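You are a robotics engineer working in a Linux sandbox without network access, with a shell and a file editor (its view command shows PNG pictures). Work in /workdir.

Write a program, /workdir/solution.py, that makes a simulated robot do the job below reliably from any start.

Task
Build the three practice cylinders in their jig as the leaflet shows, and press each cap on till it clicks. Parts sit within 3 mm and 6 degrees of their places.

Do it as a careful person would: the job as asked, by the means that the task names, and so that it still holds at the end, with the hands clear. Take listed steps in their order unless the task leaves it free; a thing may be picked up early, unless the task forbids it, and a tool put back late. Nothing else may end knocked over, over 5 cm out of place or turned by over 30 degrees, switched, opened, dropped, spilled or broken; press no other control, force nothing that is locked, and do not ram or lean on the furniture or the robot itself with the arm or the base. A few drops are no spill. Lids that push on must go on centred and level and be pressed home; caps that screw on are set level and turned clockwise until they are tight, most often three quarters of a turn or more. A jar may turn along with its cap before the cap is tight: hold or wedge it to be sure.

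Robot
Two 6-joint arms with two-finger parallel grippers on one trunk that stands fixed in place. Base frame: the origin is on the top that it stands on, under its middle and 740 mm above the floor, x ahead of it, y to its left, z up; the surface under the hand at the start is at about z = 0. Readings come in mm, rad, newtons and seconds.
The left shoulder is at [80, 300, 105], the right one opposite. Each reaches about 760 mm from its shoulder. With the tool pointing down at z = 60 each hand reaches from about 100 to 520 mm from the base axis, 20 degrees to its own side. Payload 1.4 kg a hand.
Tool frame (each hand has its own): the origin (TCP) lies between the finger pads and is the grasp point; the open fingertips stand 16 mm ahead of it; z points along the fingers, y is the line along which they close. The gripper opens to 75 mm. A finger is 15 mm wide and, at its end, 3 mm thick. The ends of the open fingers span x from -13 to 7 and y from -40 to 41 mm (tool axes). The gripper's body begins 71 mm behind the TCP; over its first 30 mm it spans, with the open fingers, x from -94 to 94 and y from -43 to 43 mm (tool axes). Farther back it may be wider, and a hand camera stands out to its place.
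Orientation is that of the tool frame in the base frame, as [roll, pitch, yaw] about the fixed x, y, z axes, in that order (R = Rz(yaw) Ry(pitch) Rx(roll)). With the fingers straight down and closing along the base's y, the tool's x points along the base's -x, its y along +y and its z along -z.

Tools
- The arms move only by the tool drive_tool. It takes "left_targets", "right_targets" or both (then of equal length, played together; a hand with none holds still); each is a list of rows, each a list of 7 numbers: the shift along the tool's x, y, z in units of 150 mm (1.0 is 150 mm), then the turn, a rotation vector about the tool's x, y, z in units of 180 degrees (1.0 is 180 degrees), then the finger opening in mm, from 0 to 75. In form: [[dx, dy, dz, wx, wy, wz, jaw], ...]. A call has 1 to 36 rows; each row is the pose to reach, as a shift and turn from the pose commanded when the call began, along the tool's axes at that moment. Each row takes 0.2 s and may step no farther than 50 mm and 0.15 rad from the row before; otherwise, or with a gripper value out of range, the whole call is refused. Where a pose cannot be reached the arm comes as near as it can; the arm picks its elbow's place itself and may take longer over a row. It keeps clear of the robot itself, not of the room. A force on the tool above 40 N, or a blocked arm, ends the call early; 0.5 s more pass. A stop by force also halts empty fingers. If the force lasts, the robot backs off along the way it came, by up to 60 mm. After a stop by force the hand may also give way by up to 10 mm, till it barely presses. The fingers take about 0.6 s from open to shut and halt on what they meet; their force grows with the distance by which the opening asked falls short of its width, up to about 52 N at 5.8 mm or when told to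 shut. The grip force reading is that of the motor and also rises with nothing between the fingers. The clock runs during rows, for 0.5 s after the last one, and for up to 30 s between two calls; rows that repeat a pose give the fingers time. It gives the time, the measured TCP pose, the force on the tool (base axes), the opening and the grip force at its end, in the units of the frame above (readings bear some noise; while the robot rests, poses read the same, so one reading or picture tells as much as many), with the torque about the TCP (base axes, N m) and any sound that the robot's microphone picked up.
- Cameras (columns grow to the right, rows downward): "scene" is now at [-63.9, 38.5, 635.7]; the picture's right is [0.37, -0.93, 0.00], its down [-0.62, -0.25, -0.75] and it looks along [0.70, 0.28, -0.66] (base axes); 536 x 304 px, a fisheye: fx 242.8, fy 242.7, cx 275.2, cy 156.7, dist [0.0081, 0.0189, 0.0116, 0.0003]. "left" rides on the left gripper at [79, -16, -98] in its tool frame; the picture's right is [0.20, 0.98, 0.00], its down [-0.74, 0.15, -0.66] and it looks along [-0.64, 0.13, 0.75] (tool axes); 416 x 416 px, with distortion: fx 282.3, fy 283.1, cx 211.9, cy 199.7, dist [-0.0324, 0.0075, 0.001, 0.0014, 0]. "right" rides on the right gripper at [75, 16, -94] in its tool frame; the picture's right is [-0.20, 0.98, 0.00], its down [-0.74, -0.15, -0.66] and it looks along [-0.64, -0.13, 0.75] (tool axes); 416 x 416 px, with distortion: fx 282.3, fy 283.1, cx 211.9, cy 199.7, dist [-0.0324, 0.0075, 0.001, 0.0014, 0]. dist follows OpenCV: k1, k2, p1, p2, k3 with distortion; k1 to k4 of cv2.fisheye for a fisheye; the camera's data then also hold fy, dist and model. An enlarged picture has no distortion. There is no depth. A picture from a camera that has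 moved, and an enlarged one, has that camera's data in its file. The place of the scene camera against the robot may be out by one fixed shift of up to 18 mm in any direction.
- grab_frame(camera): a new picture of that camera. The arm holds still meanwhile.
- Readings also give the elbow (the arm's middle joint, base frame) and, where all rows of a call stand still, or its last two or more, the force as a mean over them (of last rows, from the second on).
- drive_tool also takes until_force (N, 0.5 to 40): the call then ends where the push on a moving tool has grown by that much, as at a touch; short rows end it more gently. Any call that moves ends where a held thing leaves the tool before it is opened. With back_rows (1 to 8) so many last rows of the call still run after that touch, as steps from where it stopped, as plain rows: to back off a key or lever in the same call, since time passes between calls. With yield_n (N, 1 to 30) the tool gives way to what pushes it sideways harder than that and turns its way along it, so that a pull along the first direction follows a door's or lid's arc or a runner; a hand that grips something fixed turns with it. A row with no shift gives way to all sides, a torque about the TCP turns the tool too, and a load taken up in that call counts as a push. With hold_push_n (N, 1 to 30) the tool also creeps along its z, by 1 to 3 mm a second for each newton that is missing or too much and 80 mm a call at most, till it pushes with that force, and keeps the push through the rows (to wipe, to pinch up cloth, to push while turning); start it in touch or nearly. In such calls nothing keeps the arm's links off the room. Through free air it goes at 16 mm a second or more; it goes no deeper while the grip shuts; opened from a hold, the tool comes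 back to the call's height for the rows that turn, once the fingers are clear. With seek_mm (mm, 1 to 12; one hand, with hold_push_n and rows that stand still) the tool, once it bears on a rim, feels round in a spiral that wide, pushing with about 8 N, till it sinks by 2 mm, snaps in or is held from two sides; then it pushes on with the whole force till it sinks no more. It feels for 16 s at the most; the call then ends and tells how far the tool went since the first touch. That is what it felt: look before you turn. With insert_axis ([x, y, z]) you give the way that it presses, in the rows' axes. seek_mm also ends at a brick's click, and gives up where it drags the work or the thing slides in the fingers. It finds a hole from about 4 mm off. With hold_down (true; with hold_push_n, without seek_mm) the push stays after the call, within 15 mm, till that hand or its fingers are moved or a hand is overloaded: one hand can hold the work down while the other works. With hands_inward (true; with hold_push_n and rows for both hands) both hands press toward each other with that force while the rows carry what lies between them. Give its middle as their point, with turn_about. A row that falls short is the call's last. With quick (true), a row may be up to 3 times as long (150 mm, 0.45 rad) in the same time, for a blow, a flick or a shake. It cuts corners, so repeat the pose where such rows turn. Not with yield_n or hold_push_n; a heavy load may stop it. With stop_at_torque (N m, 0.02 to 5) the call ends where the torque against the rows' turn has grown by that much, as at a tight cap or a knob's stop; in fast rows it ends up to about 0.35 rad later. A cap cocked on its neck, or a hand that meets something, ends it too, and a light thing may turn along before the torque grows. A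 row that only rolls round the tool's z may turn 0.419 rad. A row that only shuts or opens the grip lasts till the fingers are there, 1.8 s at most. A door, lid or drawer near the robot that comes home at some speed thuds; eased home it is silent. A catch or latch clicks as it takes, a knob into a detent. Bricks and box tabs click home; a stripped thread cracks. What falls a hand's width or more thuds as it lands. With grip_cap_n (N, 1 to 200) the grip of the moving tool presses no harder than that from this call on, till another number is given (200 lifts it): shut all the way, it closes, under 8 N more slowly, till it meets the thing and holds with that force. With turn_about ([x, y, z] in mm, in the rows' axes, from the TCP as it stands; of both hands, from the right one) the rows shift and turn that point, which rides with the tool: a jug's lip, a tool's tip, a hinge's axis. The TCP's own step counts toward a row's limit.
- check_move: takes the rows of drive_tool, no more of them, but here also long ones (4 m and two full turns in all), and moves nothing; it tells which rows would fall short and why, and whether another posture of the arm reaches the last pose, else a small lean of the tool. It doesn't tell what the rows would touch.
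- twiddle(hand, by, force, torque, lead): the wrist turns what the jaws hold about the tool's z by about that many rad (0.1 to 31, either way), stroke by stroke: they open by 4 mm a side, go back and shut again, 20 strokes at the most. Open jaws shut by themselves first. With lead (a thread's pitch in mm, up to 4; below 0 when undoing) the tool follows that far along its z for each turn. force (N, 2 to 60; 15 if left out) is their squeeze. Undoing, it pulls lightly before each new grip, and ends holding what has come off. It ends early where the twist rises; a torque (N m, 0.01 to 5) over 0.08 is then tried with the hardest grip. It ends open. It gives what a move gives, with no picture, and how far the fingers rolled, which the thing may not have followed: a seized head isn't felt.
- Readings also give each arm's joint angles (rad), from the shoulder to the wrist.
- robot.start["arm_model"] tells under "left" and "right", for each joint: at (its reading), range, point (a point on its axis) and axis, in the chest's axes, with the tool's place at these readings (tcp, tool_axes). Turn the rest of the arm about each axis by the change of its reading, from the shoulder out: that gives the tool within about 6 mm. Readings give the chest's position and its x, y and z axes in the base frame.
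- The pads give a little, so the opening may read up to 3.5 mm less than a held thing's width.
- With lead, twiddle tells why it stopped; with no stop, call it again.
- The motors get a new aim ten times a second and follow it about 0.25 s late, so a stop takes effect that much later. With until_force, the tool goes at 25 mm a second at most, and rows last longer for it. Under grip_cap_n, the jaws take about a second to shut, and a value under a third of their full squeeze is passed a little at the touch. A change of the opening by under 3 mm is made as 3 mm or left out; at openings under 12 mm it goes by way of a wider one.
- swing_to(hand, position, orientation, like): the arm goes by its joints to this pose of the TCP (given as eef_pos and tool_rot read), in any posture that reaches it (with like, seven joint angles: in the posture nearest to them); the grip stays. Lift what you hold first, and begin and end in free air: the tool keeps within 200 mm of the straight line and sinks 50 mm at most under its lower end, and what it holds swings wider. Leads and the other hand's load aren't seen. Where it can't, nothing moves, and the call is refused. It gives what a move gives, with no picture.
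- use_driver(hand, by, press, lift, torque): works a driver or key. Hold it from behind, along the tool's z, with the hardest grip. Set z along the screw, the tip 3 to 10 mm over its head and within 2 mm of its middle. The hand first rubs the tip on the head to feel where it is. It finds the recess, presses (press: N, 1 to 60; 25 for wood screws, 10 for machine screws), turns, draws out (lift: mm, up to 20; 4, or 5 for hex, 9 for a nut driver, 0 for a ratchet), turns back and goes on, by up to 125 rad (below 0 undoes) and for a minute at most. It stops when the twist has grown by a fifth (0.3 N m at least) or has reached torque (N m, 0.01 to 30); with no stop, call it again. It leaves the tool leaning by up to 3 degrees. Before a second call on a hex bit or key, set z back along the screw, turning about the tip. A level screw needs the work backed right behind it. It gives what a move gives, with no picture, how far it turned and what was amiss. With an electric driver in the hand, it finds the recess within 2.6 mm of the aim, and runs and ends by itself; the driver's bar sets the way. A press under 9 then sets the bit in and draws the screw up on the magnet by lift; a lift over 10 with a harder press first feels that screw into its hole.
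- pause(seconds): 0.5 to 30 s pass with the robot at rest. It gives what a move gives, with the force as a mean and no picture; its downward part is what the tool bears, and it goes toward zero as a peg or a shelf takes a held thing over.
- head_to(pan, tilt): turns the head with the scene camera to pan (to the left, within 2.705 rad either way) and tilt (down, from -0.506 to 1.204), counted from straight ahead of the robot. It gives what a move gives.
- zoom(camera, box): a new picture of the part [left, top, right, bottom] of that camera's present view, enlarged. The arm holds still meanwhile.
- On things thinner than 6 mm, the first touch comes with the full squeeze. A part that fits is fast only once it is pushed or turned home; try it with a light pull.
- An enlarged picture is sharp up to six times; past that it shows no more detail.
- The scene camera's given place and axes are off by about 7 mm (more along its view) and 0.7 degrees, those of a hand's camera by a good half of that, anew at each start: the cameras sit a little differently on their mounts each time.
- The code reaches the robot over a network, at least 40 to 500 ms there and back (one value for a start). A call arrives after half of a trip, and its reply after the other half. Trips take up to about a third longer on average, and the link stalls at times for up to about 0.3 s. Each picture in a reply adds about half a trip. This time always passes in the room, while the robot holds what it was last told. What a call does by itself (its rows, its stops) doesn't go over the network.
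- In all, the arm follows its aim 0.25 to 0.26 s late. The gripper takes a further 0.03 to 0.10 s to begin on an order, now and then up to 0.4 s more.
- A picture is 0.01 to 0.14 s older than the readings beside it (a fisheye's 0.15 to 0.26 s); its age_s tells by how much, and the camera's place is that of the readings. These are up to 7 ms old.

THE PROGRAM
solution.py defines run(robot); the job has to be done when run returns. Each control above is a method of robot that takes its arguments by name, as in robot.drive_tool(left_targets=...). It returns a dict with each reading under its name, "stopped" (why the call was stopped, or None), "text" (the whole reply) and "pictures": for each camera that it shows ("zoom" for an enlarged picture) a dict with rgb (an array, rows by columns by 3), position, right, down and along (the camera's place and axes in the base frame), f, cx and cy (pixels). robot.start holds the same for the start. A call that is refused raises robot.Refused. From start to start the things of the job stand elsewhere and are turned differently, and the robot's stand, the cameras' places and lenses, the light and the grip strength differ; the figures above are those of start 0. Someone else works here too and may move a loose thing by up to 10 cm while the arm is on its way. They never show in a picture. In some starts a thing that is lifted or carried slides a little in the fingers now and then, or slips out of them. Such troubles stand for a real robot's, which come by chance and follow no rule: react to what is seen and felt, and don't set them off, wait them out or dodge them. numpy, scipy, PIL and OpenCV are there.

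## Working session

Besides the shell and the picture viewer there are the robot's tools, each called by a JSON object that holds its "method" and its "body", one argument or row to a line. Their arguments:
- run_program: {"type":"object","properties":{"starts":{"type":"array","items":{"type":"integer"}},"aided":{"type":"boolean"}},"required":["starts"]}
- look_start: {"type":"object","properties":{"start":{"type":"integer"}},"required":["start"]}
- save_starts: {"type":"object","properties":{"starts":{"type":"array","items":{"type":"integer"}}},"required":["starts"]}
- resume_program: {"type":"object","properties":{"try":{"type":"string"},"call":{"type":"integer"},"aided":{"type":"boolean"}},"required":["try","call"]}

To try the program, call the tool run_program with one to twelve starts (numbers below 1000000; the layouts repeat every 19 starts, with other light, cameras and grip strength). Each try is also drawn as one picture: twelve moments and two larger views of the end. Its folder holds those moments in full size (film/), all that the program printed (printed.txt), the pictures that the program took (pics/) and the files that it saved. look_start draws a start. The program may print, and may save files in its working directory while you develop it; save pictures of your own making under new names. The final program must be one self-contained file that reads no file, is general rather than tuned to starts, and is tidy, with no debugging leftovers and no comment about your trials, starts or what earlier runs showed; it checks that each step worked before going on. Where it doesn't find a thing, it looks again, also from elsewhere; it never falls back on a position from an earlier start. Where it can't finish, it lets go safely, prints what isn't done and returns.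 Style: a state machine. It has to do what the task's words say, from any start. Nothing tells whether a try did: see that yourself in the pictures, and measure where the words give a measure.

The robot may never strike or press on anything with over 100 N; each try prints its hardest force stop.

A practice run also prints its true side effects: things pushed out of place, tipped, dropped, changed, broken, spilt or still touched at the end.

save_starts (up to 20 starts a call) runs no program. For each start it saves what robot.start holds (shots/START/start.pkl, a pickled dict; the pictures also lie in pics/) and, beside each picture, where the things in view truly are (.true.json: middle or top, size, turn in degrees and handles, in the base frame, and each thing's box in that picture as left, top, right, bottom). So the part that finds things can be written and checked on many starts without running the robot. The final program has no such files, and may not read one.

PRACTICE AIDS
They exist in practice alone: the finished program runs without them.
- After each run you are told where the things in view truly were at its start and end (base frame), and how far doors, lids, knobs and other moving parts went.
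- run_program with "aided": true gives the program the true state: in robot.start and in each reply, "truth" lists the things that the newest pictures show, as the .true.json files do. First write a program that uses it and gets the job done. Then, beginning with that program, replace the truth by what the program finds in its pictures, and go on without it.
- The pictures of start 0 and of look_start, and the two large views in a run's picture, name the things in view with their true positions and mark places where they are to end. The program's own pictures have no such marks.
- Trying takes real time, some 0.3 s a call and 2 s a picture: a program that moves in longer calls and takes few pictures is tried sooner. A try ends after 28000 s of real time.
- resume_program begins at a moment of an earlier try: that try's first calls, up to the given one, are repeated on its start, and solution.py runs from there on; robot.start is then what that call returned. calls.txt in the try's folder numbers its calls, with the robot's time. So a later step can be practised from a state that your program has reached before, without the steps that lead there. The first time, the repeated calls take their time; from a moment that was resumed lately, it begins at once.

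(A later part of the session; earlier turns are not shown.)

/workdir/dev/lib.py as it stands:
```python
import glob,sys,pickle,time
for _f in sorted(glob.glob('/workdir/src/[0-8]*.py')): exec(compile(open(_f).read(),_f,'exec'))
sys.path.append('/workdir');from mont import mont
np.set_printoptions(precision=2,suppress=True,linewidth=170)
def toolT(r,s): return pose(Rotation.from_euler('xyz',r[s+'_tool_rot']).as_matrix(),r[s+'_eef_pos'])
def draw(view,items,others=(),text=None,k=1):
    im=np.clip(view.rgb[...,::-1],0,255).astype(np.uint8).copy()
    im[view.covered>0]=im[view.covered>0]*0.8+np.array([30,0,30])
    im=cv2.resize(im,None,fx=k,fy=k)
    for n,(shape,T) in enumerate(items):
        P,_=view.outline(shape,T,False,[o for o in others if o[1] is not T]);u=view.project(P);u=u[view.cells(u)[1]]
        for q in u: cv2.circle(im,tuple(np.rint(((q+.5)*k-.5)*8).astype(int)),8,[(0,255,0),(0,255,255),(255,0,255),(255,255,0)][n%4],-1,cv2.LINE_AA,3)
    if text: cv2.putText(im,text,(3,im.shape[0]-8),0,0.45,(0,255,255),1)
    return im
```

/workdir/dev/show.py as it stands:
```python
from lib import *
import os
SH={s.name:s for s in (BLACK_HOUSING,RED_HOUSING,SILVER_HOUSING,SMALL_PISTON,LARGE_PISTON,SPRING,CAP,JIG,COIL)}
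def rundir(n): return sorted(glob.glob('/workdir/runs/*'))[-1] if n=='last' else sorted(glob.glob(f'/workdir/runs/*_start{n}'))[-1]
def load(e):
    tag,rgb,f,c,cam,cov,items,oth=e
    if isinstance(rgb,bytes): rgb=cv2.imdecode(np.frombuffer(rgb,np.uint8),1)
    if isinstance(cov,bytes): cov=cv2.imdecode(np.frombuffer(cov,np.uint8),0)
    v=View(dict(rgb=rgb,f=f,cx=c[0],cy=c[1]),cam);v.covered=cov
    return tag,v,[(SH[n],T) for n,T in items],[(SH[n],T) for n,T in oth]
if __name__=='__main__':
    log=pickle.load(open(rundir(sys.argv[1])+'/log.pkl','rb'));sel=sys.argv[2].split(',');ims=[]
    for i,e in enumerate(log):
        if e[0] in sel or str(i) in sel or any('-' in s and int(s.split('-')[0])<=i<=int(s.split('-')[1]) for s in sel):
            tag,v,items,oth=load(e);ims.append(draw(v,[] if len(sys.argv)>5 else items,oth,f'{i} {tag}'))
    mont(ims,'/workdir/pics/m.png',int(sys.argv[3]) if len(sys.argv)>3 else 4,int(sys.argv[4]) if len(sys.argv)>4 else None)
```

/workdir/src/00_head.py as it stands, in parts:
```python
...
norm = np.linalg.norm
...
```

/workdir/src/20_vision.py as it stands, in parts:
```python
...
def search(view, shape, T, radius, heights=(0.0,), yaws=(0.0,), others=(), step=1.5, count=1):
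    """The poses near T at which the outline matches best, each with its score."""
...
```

View /workdir/pics/m.png

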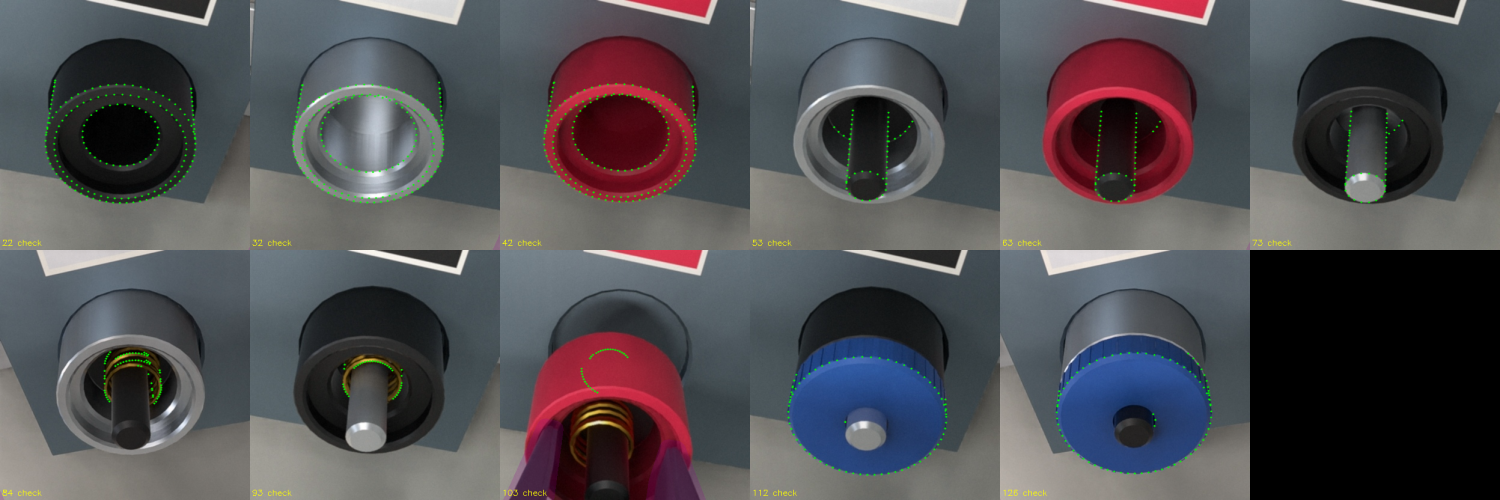

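```bash
cd /workdir; f=runs/017_start66/notes.txt; sed -n 372,406p $f | cut -c1-200; grep -h -A6 "INSERT" runs/01[67]*/notes.txt | grep -A2 "fit #[0-9]* spring" | grep foot | sed 's/.*foot \[//; s/\].*//' | awk '{print $3}' | sort -n | tr '\n' ' '
```

```text
[279]  restance spring of the red cylinder [133.9 200.7] left [  0.  -15.1  -0.1] 0.00 cost 0.27 spot None
[279] GRASP
[279]  locate grasp #95 spring sup 0.98 cl 0.82 96 d [ 0.3  0.2 -0.1] tilt [-0.8  0.2] brass
[281]    mv grasp/move 4 err [-0.6 -0.8 -0.5] F [ 1.7 -1.6  1.2] w 33.80  
[281]  locate grasp #96 spring sup 0.99 cl 0.76 239 d [-0.3  0.6  1.9] tilt [0.6 0.6] brass
[283]    mv grasp/lower 3 err [ 0.3 -0.7 -0.2] F [-0.8 -0.4  1.8] w 33.80  
[284]    mv grasp/grip 1 err [ 0.3 -0.2 -0.4] F [ 0.2 -1.5  1.7] w 14.40  
[284] CARRY
[286]    mv carry/move 4 err [-0.3  1.3  0.7] F [-2.3  0.8 -3. ] w 14.40  
[288]    mv carry/move 7 err [ 1.7 -1.6 -1.2] F [ 1.6 -1.3  1.4] w 14.40  
[288]  locate measure_held #97 spring sup 0.99 cl 0.77 207 d [-0.7 -0.5  0.5] tilt [-0.1  0.6] brass
[288] ALIGN
[288]   fit #98 jig sup 0.94 340 d [-1.5  0.4  3.6]
[288]   fit #98 spring sup 0.91 22 d [-0.2  0.2 -0.1]
[288]   foot [-3.1 -2.7 63.7] tilt [-0.7  0. ] F [ 1.6 -1.3  1.4] steady True off [-8.4 -2.6  0.3]
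[290]    mv hover/move 4 err [-1.2  2.2  1.6] F [-0.3  0.8  0.6] w 14.40  
[290]   fit #99 jig sup 0.94 324 d [-1.5 -1.2 -0.1]
[290]   fit #99 spring sup 0.90 21 d [-0.2  0.1 -0.1]
[290]   foot [ 0.2  3.5 52.7] tilt [-0.3 -0.1] F [-0.3  0.8  0.6] steady True off [-9.7 -3.8  0.2]
[292]    mv hover/move 4 err [-0.3  1.1  0.1] F [-0.1  0.4  1.5] w 14.40  
[292]   fit #100 jig sup 0.93 308 d [0.6 0.9 0. ]
[292]   fit #100 spring sup 0.82 22 d [-0.2  0.1 -0.1]
[292]   foot [-0.9 -0.1 51.1] tilt [0.3 0. ] F [-0.1  0.4  1.5] steady True off [-9.2 -2.7  0.2]
[292] INSERT
[295]    mv insert/lower 12 err [ 1.3 -1.9  0.6] F [-0.6  0.1  2.2] w 14.40  
[295]   fit #101 jig sup 0.95 306 d [-0.4 -0.5  0.1]
[295]   fit #101 spring sup 0.67 21 d [-0.  0.  0.]
[295]   foot [ 1.2 -1.5 29.5] tilt [0.2 0.1] F [-0.6  0.1  2.2] steady True off [-9.5 -3.2  0.2]
[295] RELEASE
[296]    mv release/grip 1 err [-1.1 -0.2 -0.6] F [ 2.  -0.3  0.6] w 24.10  
[297]    mv release/move 3 err [ 1.  -1.2 -1.7] F [ 0.2  0.4 -3. ] w 24.10  
[297] CHECK
[303]    mv check/grip 1 err [0.  0.4 1.3] F [ 0.6  0.9 -1. ] w 26.60  
[303]   fit #102 jig sup 0.93 312 d [0.2 0.2 0.1]
[303]  locate check #103 spring sup 0.07 cl 0.07 30 d [-0.2 -3.  -3.2] tilt [-2.7 -0.9] red
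27.2 27.5 27.8 27.8 27.9 28. 28.1 28.2 28.5 28.5 28.6 28.6 28.6 28.6 28.7 28.7 28.8 28.8 28.8 28.8 28.9 29. 29. 29. 29.1 29.1 29.1 29.2 29.3 29.3 29.4 29.4 29.4 29.5 29.5 29.5 29.6 29.6 29.7 29.7 29.8 29.9 30. 30. 30.1 30.2 30.3 30.6 30.6 30.7 30.7 31.2 31.3 31.5 31.7 33.2 
```

```bash
cd /workdir; python3 - <<'E'
import glob,re
for f in sorted(glob.glob('runs/01[2-9]*/notes.txt')):
    L=open(f).read().split('\n');out=[]
    for i,l in enumerate(L):
        if '=====' in l: st=re.search(r'(left|right) \[ *([-\d.]+)',l)
        if l.endswith('PRESS'):
            ft=re.search(r'foot \[(.*?)\]',L[i-1])[1];F=[];k=i+1;c=''
            while 'mv press' in L[k]:
                F.append(round(float(re.search(r'F \[(.*?)\]',L[k])[1].split()[2])))
                if 'snap' in L[k]: c='!';break
                k+=1
            out.append(f"{st[1][0]}{st[2]} [{' '.join(ft.split())}] {F[-3:]}{c}")
    print(f[5:16],'; '.join(out[:5]))
E
```

```text
012_start41 r10. [0.7 -0. 28.9] [16, 22, 22]!; r10. [1. -0.2 28.] [13, 16, 21]!; r10. [1.6 -0.6 28.2] [13, 18, 22]!
014_start43 r10. [0.8 0.1 28.6] [10, 15, 18]!; r10. [0.5 -0.2 28.6] [11, 14, 20]!
014_start51 l10. [0.4 -0.1 29.7] [12, 13, 17]!; r10. [1.2 -0.7 28.2] [8, 14, 20]!; r0. [1.1 -0.1 29.7] [4, 14, 18]!
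014_start52 r10. [1.1 -0. 28.5] [10, 15, 17]!; r15. [0.7 0.6 28.9] [10, 15, 17]!
014_start55 r10. [0.5 0.1 28.9] [12, 15, 18]!; r10. [0.4 0.4 29.9] [11, 16, 14]!; r0. [0.7 -0.4 28.4] [13, 16, 21]!
016_start42 r10. [0.8 -0.4 28.3] [12, 17, 19]!; r10. [1.5 -0.6 28.3] [8, 15, 17]!; r15. [1.4 -0.7 27.7] [9, 14, 18]!
016_start44 r10. [0.9 -0.3 27.9] [5, 15, 16]!; r10. [0.7 -0.3 28.5] [12, 16]!; r10. [0.7 -0.3 27.9] [14, 16]!
016_start45 l10. [0.4 -1.3 29.9] [12, 14, 19]!; r15. [0.7 -0.6 29.7] [11, 16, 18]!; r0. [1. -0.8 30.] [10, 13, 15]!
016_start47 r10. [0.5 0.5 28.6] [14, 16, 21]!; l10. [0.5 -0.9 29.3] [10, 18]!; l15. [0.8 -0.3 28.5] [14, 21]!
016_start48 r10. [1.3 -0.7 29.6] [24, 26, 26]!; r10. [1.2 0.4 28.6] [10, 15, 16]!
016_start70 l10. [0.5 -0. 28.4] [9, 14, 16]!; r10. [0.6 -0.4 28.4] [11, 16, 22]!; r0. [0.8 -0.4 28.5] [10, 13]!
016_start71 r10. [0.6 -0.6 28.5] [12, 16, 20]!; r10. [0.8 -0.2 28.6] [10, 16, 19]!; l10. [0.8 -0.2 28.4] [10, 14, 18]!
017_start49 r10. [1.5 0. 28.5] [11, 16, 20]!; r10. [0.9 0.1 28.1] [10, 16, 16]!; r5. [1.1 -0.5 28.3] [16, 16]!
017_start50 l10. [0.2 -0.8 29.8] [10, 15, 20]!; r10. [1.3 -0.5 28.4] [10, 13, 15]!; l15. [0.6 -0.4 28.4] [15, 21, 23]!
017_start53 r10. [0.9 0.1 28.5] [15, 16, 22]!; r10. [1.1 0.1 28.2] [13, 16, 19]!; l20. [0.5 -0.2 28.5] [12, 16, 23]!
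017_start54 r10. [1.5 0.5 29.9] [24, 28, 28]; r10. [0.9 -0.4 29.2] [13, 18, 21]!; l5. [0.5 -0.3 29.4] [29, 31, 37]; l10. [0.8 0.5 28.7] [24, 27, 27]!
017_start56 r10. [1. -0.4 29.6] [13, 16, 19]!; r20. [1.1 -0.5 29.9] [10, 9, 13]!; r25. [0.8 -0.4 30.] [14, 16, 18]!
017_start57 l10. [0.7 0. 28.3] [13, 14, 18]!; r10. [0.7 -0.2 30.1] [9, 11, 17]!; r10. [1.5 -0.8 28.6] [8, 16, 16]!
017_start58 r10. [0.9 -0.5 28.5] [10, 12, 18]!; r10. [0.5 -0.3 28.4] [26, 29, 29]; r10. [1.4 0.1 30.6] [12, 16, 20]!; r10. [1.4 -0. 28.7] [11, 17, 22]!
017_start59 r10. [0.7 -0.4 28.5] [11, 15]!; r15. [1. -0.3 28.] [13, 16]!; r10. [0.8 0.4 28.1] [10, 16]!
017_start62 r10. [0.9 -0.2 28.4] [10, 14, 21]!; r10. [0.7 0.5 28.4] [5, 13, 16]!; r20. [2.2 -0.6 28.2] [11, 14, 16]!
017_start65 r10. [1.4 -0.4 28.7] [11, 16, 19]!; r10. [1.7 -0.8 28.5] [11, 16]!; r20. [1. -0.1 29.1] [11, 15, 16]!
017_start66 l10. [1.2 -0.2 28.4] [10, 17, 22]!; r10. [0.6 0.2 28.6] [9, 15, 15]!; l15. [-0.5 -0.4 26.5] [0, 9, 15]; l15. [-0.4 -0.4 26.6] [2, 5, 13]; l15. [0. -1.3 28.3] [1, 7, 12]
017_start67 r10. [2. -0.8 28.1] [11, 15, 18]!; r10. [1.5 0.6 27.6] [9, 14, 19]!; r20. [1.1 -0.6 28.2] [26, 28, 33]!
```

```bash
cd /workdir; f=runs/017_start54/notes.txt;  n=$(grep -n '!! press' $f | head -1 | cut -d: -f1); sed -n "$n,\$p" $f | grep -v ' fit #\|hover/move\|  foot' | cut -c1-190 | head -120
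```

```text
[388] !! press Trouble('the cap does not click')
[388] RECOVER
[389]    mv recover/move 5 err [  2.5   2.5 -16.4] F [-3.5 -4.9 -0.6] w 37.90  
[392]    mv recover/move 11 err [-1.1 -1.5 -0.7] F [6.  1.6 0.7] w 37.90  
[392] SET_DOWN
[394]    mv set_down/move 4 err [0.9 0.2 3.3] F [ 1.1 -0.3  0.6] w 37.90  
[397]    mv set_down/lower 14 err [-0.3  0.2  5.5] F [-0.9 -0.7  1.1] w 37.90 stopped in row 13 (right hand): the force on the tool changed by as much as was asked; the commanded pose now  
[398]    mv set_down/grip 1 err [0.  0.  0.1] F [ 1.9 -0.2  0.9] w 57.80  
[400]    mv set_down/move 5 err [-0.7 -0.3 -1.9] F [-0.8 -0.9 -2.1] w 57.80  
[400] SURVEY
[403]    mv park/move 13 err [ 2.2 -1.   1.4] F [-0.9  0.2 -3.2] w 57.80  
[403]  parts survey #132 [('cap', 430, -176, 0.84), ('cap', 251, 0, 0.82), ('cap', 379, 175, 0.62), ('spring', 459, -352, 0.4), ('spring', 459, -413, 0.33), ('spring', 459, -475, 0.31), ('sm
[403] CHOOSE
[403] ===== cap of the silver cylinder [ 430.3 -176. ] right [10.  15.1  0.1] 0.00 cost 0.02 spot None
[403] REHEARSE
[403] APPROACH
[420]    mv approach/move 13 err [0.4 0.6 0.1] F [-5.3 -1.6 -1.2] w 74.90  
[420]  parts approach #133 [('cap', 431, -176, 0.75)]
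[423]    mv approach/move 1 err [-1.9 -0.3  1. ] F [0.8 0.  1.6] w 57.80  
[423]  restance cap of the silver cylinder [ 430.3 -176. ] right [10.  15.1  0.1] 0.00 cost 0.01 spot None
[423] GRASP
[423]  locate grasp #134 cap sup 0.97 cl 0.64 118 d [-0.7  0.7  1.2] tilt [1.3 0.1] blue
[425]    mv grasp/move 3 err [ 1.   0.8 -0.1] F [-0.2 -0.7  1.1] w 57.80  
[425]  locate grasp #135 cap sup 0.97 cl 0.70 118 d [ 0.8 -1.  -0.2] tilt [0.4 0.1] blue
[426]    mv grasp/lower 3 err [-0.2  0.6 -0.3] F [-0.5  0.8  1.1] w 57.80  
[428]    mv grasp/grip 1 err [ 0.5 -0.1  0. ] F [2.4 1.7 3.2] w 37.40  
[428] CARRY
[429]    mv carry/move 4 err [-0.5  0.7 -3.3] F [-0.7 -0.6 -2.4] w 37.40  
[432]    mv carry/move 11 err [0.1 0.1 3.2] F [-5.  -6.7 -2.2] w 37.40  
[432]  locate measure_held #136 cap sup 0.99 cl 0.84 82 d [-0.8  0.5  0.2] tilt [-0.1 -0.6] blue
[432] ALIGN
[436] INSERT
[440]    mv insert/lower 12 err [ 0.6 -0.5  1.6] F [-0.1 -0.6  0.4] w 37.40  
[440] PRESS
[441]    mv press 3 err [ 0.  -0.1  2. ] F [3.4 3.7 5.4] w 37.40  
[442]    mv press 3 err [-0.2  0.1  2.1] F [ 2.5  3.2 11.3] w 37.40  
[444]    mv press 3 err [-0.3  0.4  2.3] F [ 1.9  2.  12.9] w 37.40  
[445]    mv press 3 err [ 0.  -0.2  2.2] F [ 1.1  1.  17.6] w 37.40  
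[446]    mv press 3 err [-0.5  0.1  1.9] F [ 1.1  1.2 20.6] w 37.70  ['heard: snap']
[447]    mv press 2 err [ 0.5  0.5 -9.1] F [-3.9 -4.6  1.7] w 37.70  
[447] RELEASE
[448]    mv release/grip 1 err [ 1.3  0.1 -1.8] F [-2.5 -3.6 -1.4] w 47.50  
[449]    mv release/move 3 err [ 0.5  0.9 -0.5] F [-2.8 -3.9 -2. ] w 47.50  
[449] CHECK
[450]    mv check/grip 1 err [-0.2 -1.2 -0.7] F [-2.5 -1.7 -1.1] w 74.60  
[450]  locate check #142 cap sup 0.99 cl 0.62 75 d [0.8 0.  0.4] tilt [-0.1 -0.1] blue
[450] CHOOSE
[450] ===== cap of the red cylinder [378.6 174.5] left [5.  0.1 0.1] 0.00 cost 0.10 spot None
[450] REHEARSE
[457]    mv park/move 19 err [-0.1 -0.6  1.5] F [-0.9  0.2 -4.1] w 74.60  
[457] APPROACH
[460]    mv approach/move 11 err [1.3 2.  2.5] F [-3.   0.9 -1. ] w 74.40  
[460]  parts approach #143 [('cap', 379, 174, 0.65)]
[464]    mv approach/move 1 err [-0.9  0.3  0.5] F [ 0.2 -0.3  1.3] w 57.60  
[464]  restance cap of the red cylinder [378.6 174.5] left [5.  0.1 0.1] 0.00 cost 0.03 spot None
[464] GRASP
[464]  locate grasp #144 cap sup 0.96 cl 0.58 101 d [-2.1  0.2  3.2] tilt [-0.2 -0.3] blue
[465]    mv grasp/move 3 err [ 0.1 -0.4  0.9] F [1.4 0.3 1.4] w 57.60  
[465]  locate grasp #145 cap sup 0.99 cl 0.60 102 d [ 0.1 -0.1  0.1] tilt [0.4 0.1] blue
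[467]    mv grasp/lower 4 err [-0.7 -1.  -2.4] F [-0.6  1.   1.9] w 57.60  
[468]    mv grasp/grip 1 err [-0.4 -0.3 -0.5] F [-0.4  1.1  1.8] w 37.90  
[468] CARRY
[470]    mv carry/move 4 err [ 0.2 -0.4 -1.8] F [-1.   0.6 -1.7] w 37.90  
[471]    mv carry/move 4 err [-0.7 -0.9  0.8] F [ 2.1 -2.2 -0.1] w 37.90  
[471]  locate measure_held #146 cap sup 0.99 cl 0.80 79 d [ 0.8 -0.8  0.3] tilt [0.  0.5] blue
[471] ALIGN
[475] INSERT
[479]    mv insert/lower 12 err [ 0.1 -0.7  1.7] F [ 3.9 -1.4  6.2] w 37.90  
[479] PRESS
[480]    mv press 3 err [0.3 0.7 2.3] F [ 1.8 -1.2 11.3] w 37.90  
[481]    mv press 3 err [-0.5 -0.4  2.6] F [ 2.2 -0.3 16.5] w 37.90  
[483]    mv press 3 err [0.  0.6 2.3] F [-0.5  1.8 19.2] w 37.90  
[484]    mv press 3 err [-1.5  0.6  1.2] F [ 1.3 -0.4 24.3] w 37.90  
[485]    mv press 3 err [-1.   0.   0.4] F [ 1.4  0.2 29.2] w 37.90  
[486]    mv press 3 err [-0.3 -0.1  1.9] F [ 0.   2.9 30.7] w 37.90  
[488]    mv press 3 err [-0.2  0.4  2.4] F [ 1.1 -0.3 36.9] w 37.90  
[488] !! press Trouble('the cap does not click')
[488] RECOVER
[489]    mv recover/move 5 err [  2.8  -1.3 -16.8] F [ 1.9 -0.3 -1.1] w 37.90  
[491]    mv recover/move 4 err [0.4 0.5 1.3] F [-3.1  0.8 -1.4] w 37.90  
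[491] SET_DOWN
[492]    mv set_down/move 4 err [-0.5  0.1  1.9] F [ 0.4 -0.7  1. ] w 37.90  
[494]    mv set_down/lower 13 err [ 0.   0.3 14.1] F [0.2 0.  0.6] w 37.90 stopped in row 8 (left hand): the force on the tool changed by as much as was asked; the commanded pose now li 
[496]    mv set_down/lower 8 err [-0.4  0.2 13.8] F [-1.4  0.9  0. ] w 37.90 stopped in row 3 (left hand): the force on the tool changed by as much as was asked; the commanded pose now li 
[497]    mv set_down/lower 7 err [-0.4  0.2 13.7] F [ 0.5 -1.   1.5] w 37.90 stopped in row 3 (left hand): the force on the tool changed by as much as was asked; the commanded pose now li 
[498]    mv set_down/grip 1 err [ 0.  -0.1  0. ] F [-0.6 -0.5  0.4] w 58.10  
[499]    mv set_down/move 4 err [ 0.8 -0.4 -1.3] F [ 3.6 -1.4 -0.9] w 58.10  
[499] SURVEY
[502]    mv park/move 11 err [1.9 3.1 1.2] F [-0.3 -2.4 -2.9] w 58.10  
[502]  parts survey #158 [('cap', 251, 0, 0.79), ('spring', 460, -415, 0.34), ('spring', 460, -353, 0.33), ('spring', 461, -477, 0.33), ('small piston', 618, 264, 0.31), ('small piston', 386
[502] CHOOSE
[502] ===== cap of the black cylinder [250.9  -0.1] left [ 10.  -14.9   0.1] 0.00 cost 0.29 spot None
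[502] REHEARSE
[502] APPROACH
[519]    mv approach/move 17 err [-3.1 -0.5  1.4] F [0.6 0.7 1.3] w 74.90  
[519]  parts approach #159 [('cap', 250, 0, 0.76)]
[522]    mv approach/move 1 err [-0.6 -0.6  0.5] F [ 0.1 -0.6  1.4] w 58.10  
[522]  restance cap of the black cylinder [250.9  -0.1] left [ 10.  -14.9   0.1] 0.00 cost 0.01 spot None
[522] GRASP
[522]  locate grasp #160 cap sup 0.96 cl 0.65 117 d [-0.4  1.2  2.2] tilt [-0.2  0.7] blue
[524]    mv grasp/move 3 err [-0.5  0.5 -0.4] F [-0.7 -0.3  1.9] w 58.10  
[524]  locate grasp #161 cap sup 0.97 cl 0.74 118 d [-0.1 -0.4  0. ] tilt [0.1 0. ] blue
[526]    mv grasp/lower 3 err [ 1.2 -1.3  0.5] F [ 0.1 -0.2  1.8] w 58.10  
[527]    mv grasp/grip 1 err [-0.4  0.1 -1.6] F [ 0.2 -0.8  0.7] w 38.60  
[527] CARRY
[528]    mv carry/move 4 err [ 0.5  0.6 -2. ] F [-0.5  1.  -2.1] w 38.60  
[531]    mv carry/move 9 err [-0.6 -1.3  1.1] F [ 3.5 -1.4  0.3] w 38.60  
[531]  locate measure_held #162 cap sup 0.98 cl 0.85 82 d [ 0.4 -0.7  3.1] tilt [0.3 0.1] blue
[531] ALIGN
[533] INSERT
[537]    mv insert/lower 13 err [0.6 0.7 0.7] F [ 2.1 -1.7  7.4] w 38.60  
[537] PRESS
[538]    mv press 3 err [0.  0.2 2.4] F [ 3.2 -0.8 11.9] w 38.60  
[540]    mv press 3 err [-0.3 -0.1  2.3] F [ 1.4 -0.3 19.3] w 38.90  
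[541]    mv press 3 err [-1.   0.1  2. ] F [ 0.2  1.8 23.7] w 38.90  
[542]    mv press 3 err [-1.2  0.3  0.2] F [ 0.5  0.2 26.8] w 38.90  
[543]    mv press 3 err [-0.6  0.3  0.9] F [ 0.   0.6 27.1] w 38.90  ['heard: snap']
[544]    mv press 2 err [ 2.8 -1.7 -5.6] F [-2.6  2.6 11.4] w 38.90  
[544] RELEASE
[546]    mv release/grip 1 err [0.3 0.  1. ] F [0.4 0.9 0.7] w 47.80  
```

```bash
cd /workdir; f=runs/017_start54/notes.txt;  n=$(grep -n '=====' $f | sed -n 14p | cut -d: -f1); sed -n "$n,\$p" $f | grep  '=====\|parts \|locate\|!!\|foot' | cut -c1-190 | head -24; cd dev;  python3 show.py 54 136,146,152,153,154,155,162,167,168,169,176,177,178,179,180,181,182,183 6 250 x
```

```text
[502] ===== cap of the black cylinder [250.9  -0.1] left [ 10.  -14.9   0.1] 0.00 cost 0.29 spot None
[519]  parts approach #159 [('cap', 250, 0, 0.76)]
[522]  locate grasp #160 cap sup 0.96 cl 0.65 117 d [-0.4  1.2  2.2] tilt [-0.2  0.7] blue
[524]  locate grasp #161 cap sup 0.97 cl 0.74 118 d [-0.1 -0.4  0. ] tilt [0.1 0. ] blue
[531]  locate measure_held #162 cap sup 0.98 cl 0.85 82 d [ 0.4 -0.7  3.1] tilt [0.3 0.1] blue
[531]   foot [-3.2 -3.3 68.2] tilt [-0.1  0.6] F [ 3.5 -1.4  0.3] steady True off [ 5.8 -7.7 -0.6]
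[533]   foot [ 0.3  0.8 51.7] tilt [0.1 0.3] F [1.4 0.8 0.3] steady True off [ 5.3 -8.6 -1. ]
[537]   foot [ 0.8  0.5 28.7] tilt [0.1 0.4] F [ 2.1 -1.7  7.4] steady True off [ 5.3 -8.  -1.5]
[549]  locate check #167 cap sup 0.96 cl 0.69 75 d [1.2 0.6 0.1] tilt [-0.2 -0.1] blue
[557]  parts sweep #168 []
[567]  parts sweep #169 [('cap', 358, 33, 0.25)]
[567] ===== cap of the red cylinder [357.8  32.7] left [  5.  -29.9   0.1] 0.00 cost 13.96 spot None
[576]  parts approach #170 []
[578]  locate grasp #171 cap sup 0.56 cl 0.25 82 d [ 3.2 -2.4 12. ] tilt [ 3.5 -0.4] blue
[580]  locate grasp #172 cap sup 0.97 cl 0.74 29 d [-3.1  3.2  3.5] tilt [ 1.5 -1.2] blue
[581]  locate grasp #173 cap sup 1.00 cl 0.75 31 d [-3.5  0.7  3.2] tilt [-0.6 -1.5] blue
[587]  locate measure_held #174 cap sup 0.93 cl 0.65 88 d [-5.2 -0.7  4.8] tilt [-3.4  1.2] blue
[587]   foot [-26.7  12.8  82.5] tilt [2.  1.9] F [ 3.8 -2.5  0.4] steady True off [ -1.2 -10.7   8.6]
[590]   foot [-6.2  0.9 66.7] tilt [-1.8 -2.1] F [ 2.8 -0.6 15.7] steady True off [ 3.8 -9.3 -1. ]
[591]   foot [-9.   1.  65.1] tilt [1.1 0.3] F [ 2.   1.5 29.2] steady True off [ 2.5 -7.7 -6.2]
[593] !! align Trouble('the left arm stopped: stopped in row 5 (left hand): the force on the tool passed its limit at 41 N (the readings are from after the stop); the commanded pose is now t
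[607]  parts survey #185 [('cap', 412, 23, 0.65), ('spring', 461, -354, 0.39), ('spring', 462, -416, 0.37), ('spring', 462, -479, 0.37), ('large piston', 446, -405, 0.24), ('small piston', 3
[607] ===== cap of the red cylinder [411.7  22.9] left [ 15.  -44.9   0.1] 0.00 cost 0.19 spot None
[619]  parts approach #186 []
```

View /workdir/pics/m.png

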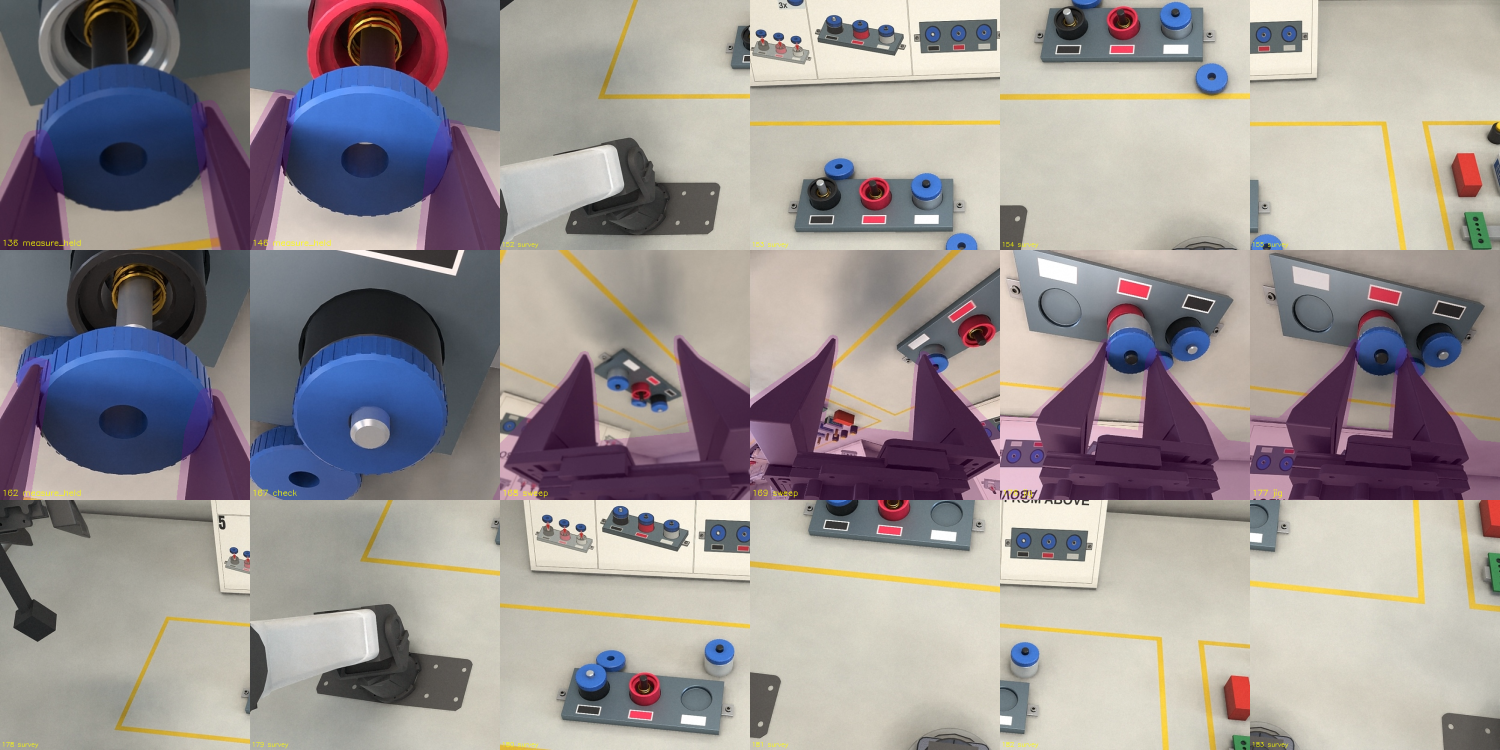

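```bash
cd /workdir; python3 - <<'E'
import glob,re,numpy as np
for f in sorted(glob.glob('runs/01[2-9]*/notes.txt')):
    L=open(f).read().split('\n');ds=[]
    for i,l in enumerate(L):
        m=re.search(r'locate measure_held #(\d+) (.*?) sup.*d \[(.*?)\] tilt \[(.*?)\]',l)
        if m:
            d=np.array(m[3].split(),float);t=np.array(m[4].split(),float)
            if np.linalg.norm(d)>2.3 or np.linalg.norm(t)>2.5: ds.append(f"#{m[1]} {m[2]} {d} {t}")
        if 'steady False' in l: ds.append('unsteady@%d'%i)
        if 'heard' in l and 'snap' not in l: ds.append(l[-40:])
    if ds: print(f[5:16],'; '.join(ds))
E
f=runs/017_start49/notes.txt; grep -B5 '!!' $f | cut -c1-220
```

```text
012_start41 unsteady@169; unsteady@173; unsteady@214; unsteady@250; #74 spring [ 2.3 -0.4 -1.1] [ 4.8 -2.3]; #97 spring [ 4.5  0.1 -5.2] [ 2.9 -2.1]; unsteady@548
014_start43 unsteady@198; unsteady@257; unsteady@299; unsteady@303; unsteady@307; unsteady@311; unsteady@330; unsteady@334; unsteady@338; unsteady@342; unsteady@365; unsteady@369; unsteady@373; unsteady@377; unsteady@400; unsteady@404; unsteady@408; unsteady@412; unsteady@455; unsteady@459; unsteady@463; unsteady@467; unsteady@486; unsteady@490; unsteady@494; unsteady@498; unsteady@517; unsteady@521; unsteady@525; unsteady@529; unsteady@548; unsteady@552; unsteady@556; unsteady@560; unsteady@607; unsteady@611; unsteady@615; unsteady@619; unsteady@634; unsteady@638; unsteady@642; unsteady@646; unsteady@665; unsteady@669; unsteady@673; unsteady@677; unsteady@696; unsteady@700; unsteady@704; unsteady@708; unsteady@755; unsteady@759; unsteady@763; unsteady@767; unsteady@794; unsteady@798; unsteady@802; unsteady@806; unsteady@845; unsteady@849; unsteady@853; unsteady@857; unsteady@876; unsteady@880; unsteady@884; unsteady@888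; unsteady@944; unsteady@948; unsteady@952; unsteady@956; unsteady@975; unsteady@979; unsteady@983; unsteady@987; unsteady@1014; unsteady@1018; unsteady@1022; unsteady@1026; unsteady@1049; unsteady@1053; unsteady@1057; unsteady@1061; unsteady@1123; unsteady@1127; unsteady@1131; unsteady@1135; unsteady@1154; unsteady@1158; unsteady@1162; unsteady@1166; unsteady@1189; unsteady@1193; unsteady@1197; unsteady@1201; unsteady@1224; unsteady@1228; unsteady@1232; unsteady@1236
014_start51 unsteady@172; unsteady@218; unsteady@265; unsteady@269; unsteady@273; unsteady@277; unsteady@296; unsteady@300; unsteady@304; unsteady@308; unsteady@323; unsteady@327; unsteady@331; unsteady@335; unsteady@354; unsteady@358; unsteady@362; unsteady@366; unsteady@417
014_start52 unsteady@174; unsteady@178; unsteady@224; unsteady@266; unsteady@270; unsteady@400; unsteady@404
014_start55 #33 red housing [ 0.8 -0.6  3.2] [0.5 0.3]; unsteady@189; unsteady@239; unsteady@381; #92 spring [1.  0.6 2. ] [ 0.4 -0.1]
016_start42 unsteady@213; unsteady@255; unsteady@302
016_start44 #37 silver housing [-0.9  0.2  3.5] [-1.7 -0. ]; unsteady@193; unsteady@236; unsteady@289; unsteady@328; unsteady@412
016_start45 unsteady@192; unsteady@234; unsteady@287
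016_start47 #22 black housing [-1.6  3.2 -0.9] [ 0.3 -0.1]; unsteady@196; unsteady@238; unsteady@288; #114 cap [ 0.2 -2.3  0.3] [-0.5  0.4]
016_start48 unsteady@263; unsteady@306; #107 spring [ 0.   2.3 -0.2] [ 0.4 -0. ]
016_start70 #22 black housing [ 0.2 -0.3  2.7] [0.2 0.1]; unsteady@170; unsteady@213; unsteady@260
016_start71 unsteady@170; unsteady@212; unsteady@258; unsteady@346; #131 cap [1.5 0.1 1.9] [-0.2  0.8]
017_start49 unsteady@88; #43 red housing [-1.4  0.3  3.7] [-0.1  0.4]; unsteady@210; unsteady@257; unsteady@335; unsteady@419
017_start50 #32 red housing [-0.9  0.4  3.5] [-1.4  0.2]; unsteady@180; unsteady@226; unsteady@268; unsteady@310; #125 cap [-0.   0.8  2.2] [-0.1  0.3]
017_start53 #44 large piston [-0.1 -1.2  2.3] [0.1 1. ]; unsteady@180; unsteady@226; unsteady@272
017_start54 unsteady@198; unsteady@240; unsteady@282; unsteady@387; #162 cap [ 0.4 -0.7  3.1] [0.3 0.1]; #174 cap [-5.2 -0.7  4.8] [-3.4  1.2]
017_start56 #38 black housing [-1.8  1.6 -1.2] [0.9 0.2]; unsteady@202; unsteady@244; unsteady@286; #86 spring [-0.5 -1.4  2. ] [0.8 0.1]
017_start57 unsteady@176; unsteady@223; unsteady@265
017_start58 unsteady@187; unsteady@229; #66 large piston [-0.1 -0.2  1.2] [-4.7  1.8]; unsteady@294
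017_start59 unsteady@178; unsteady@229; unsteady@272; unsteady@310
017_start62 unsteady@193; unsteady@236; unsteady@282; unsteady@396; unsteady@402; unsteady@408; unsteady@414; unsteady@420; unsteady@426; unsteady@432
017_start65 unsteady@217; unsteady@267; unsteady@317
017_start66 unsteady@188; unsteady@230; unsteady@272; unsteady@317
017_start67 unsteady@192; unsteady@231; unsteady@273; unsteady@388
[111]  parts approach #30 [('red housing', 378, 258, 0.71), ('small piston', 456, 110, 0.43), ('large piston', 359, 149, 0.29)]
[115]    mv approach/move 1 err [-1.  -3.3  0.2] F [-0.9  0.5  1. ] w 58.00  
[115]  restance red housing of the red cylinder [377.3 257.5] left [ 25.  -14.9 -29.9] 0.00 cost 5.86 spot None
[115] GRASP
[115]  locate grasp #31 red housing sup 0.10 cl 0.05 204 d [3.8 3.5 6.7] tilt [ 0.2 -0.5] silver
[115] !! grasp Trouble('the red housing does not show plainly')
--
[284] REHEARSE
[290]    mv park/move 20 err [2.1 1.7 2.4] F [ 1.  -0.4 -1.9] w 74.60  
[290] APPROACH
[296]    mv approach/move 24 err [-1.7  2.4 -0. ] F [-5.4 -8.1 -2.9] w 74.60  
[296]  parts approach #74 [('large piston', 350, 150, 0.63)]
[296] !! approach Trouble('the large piston is hemmed in')
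```

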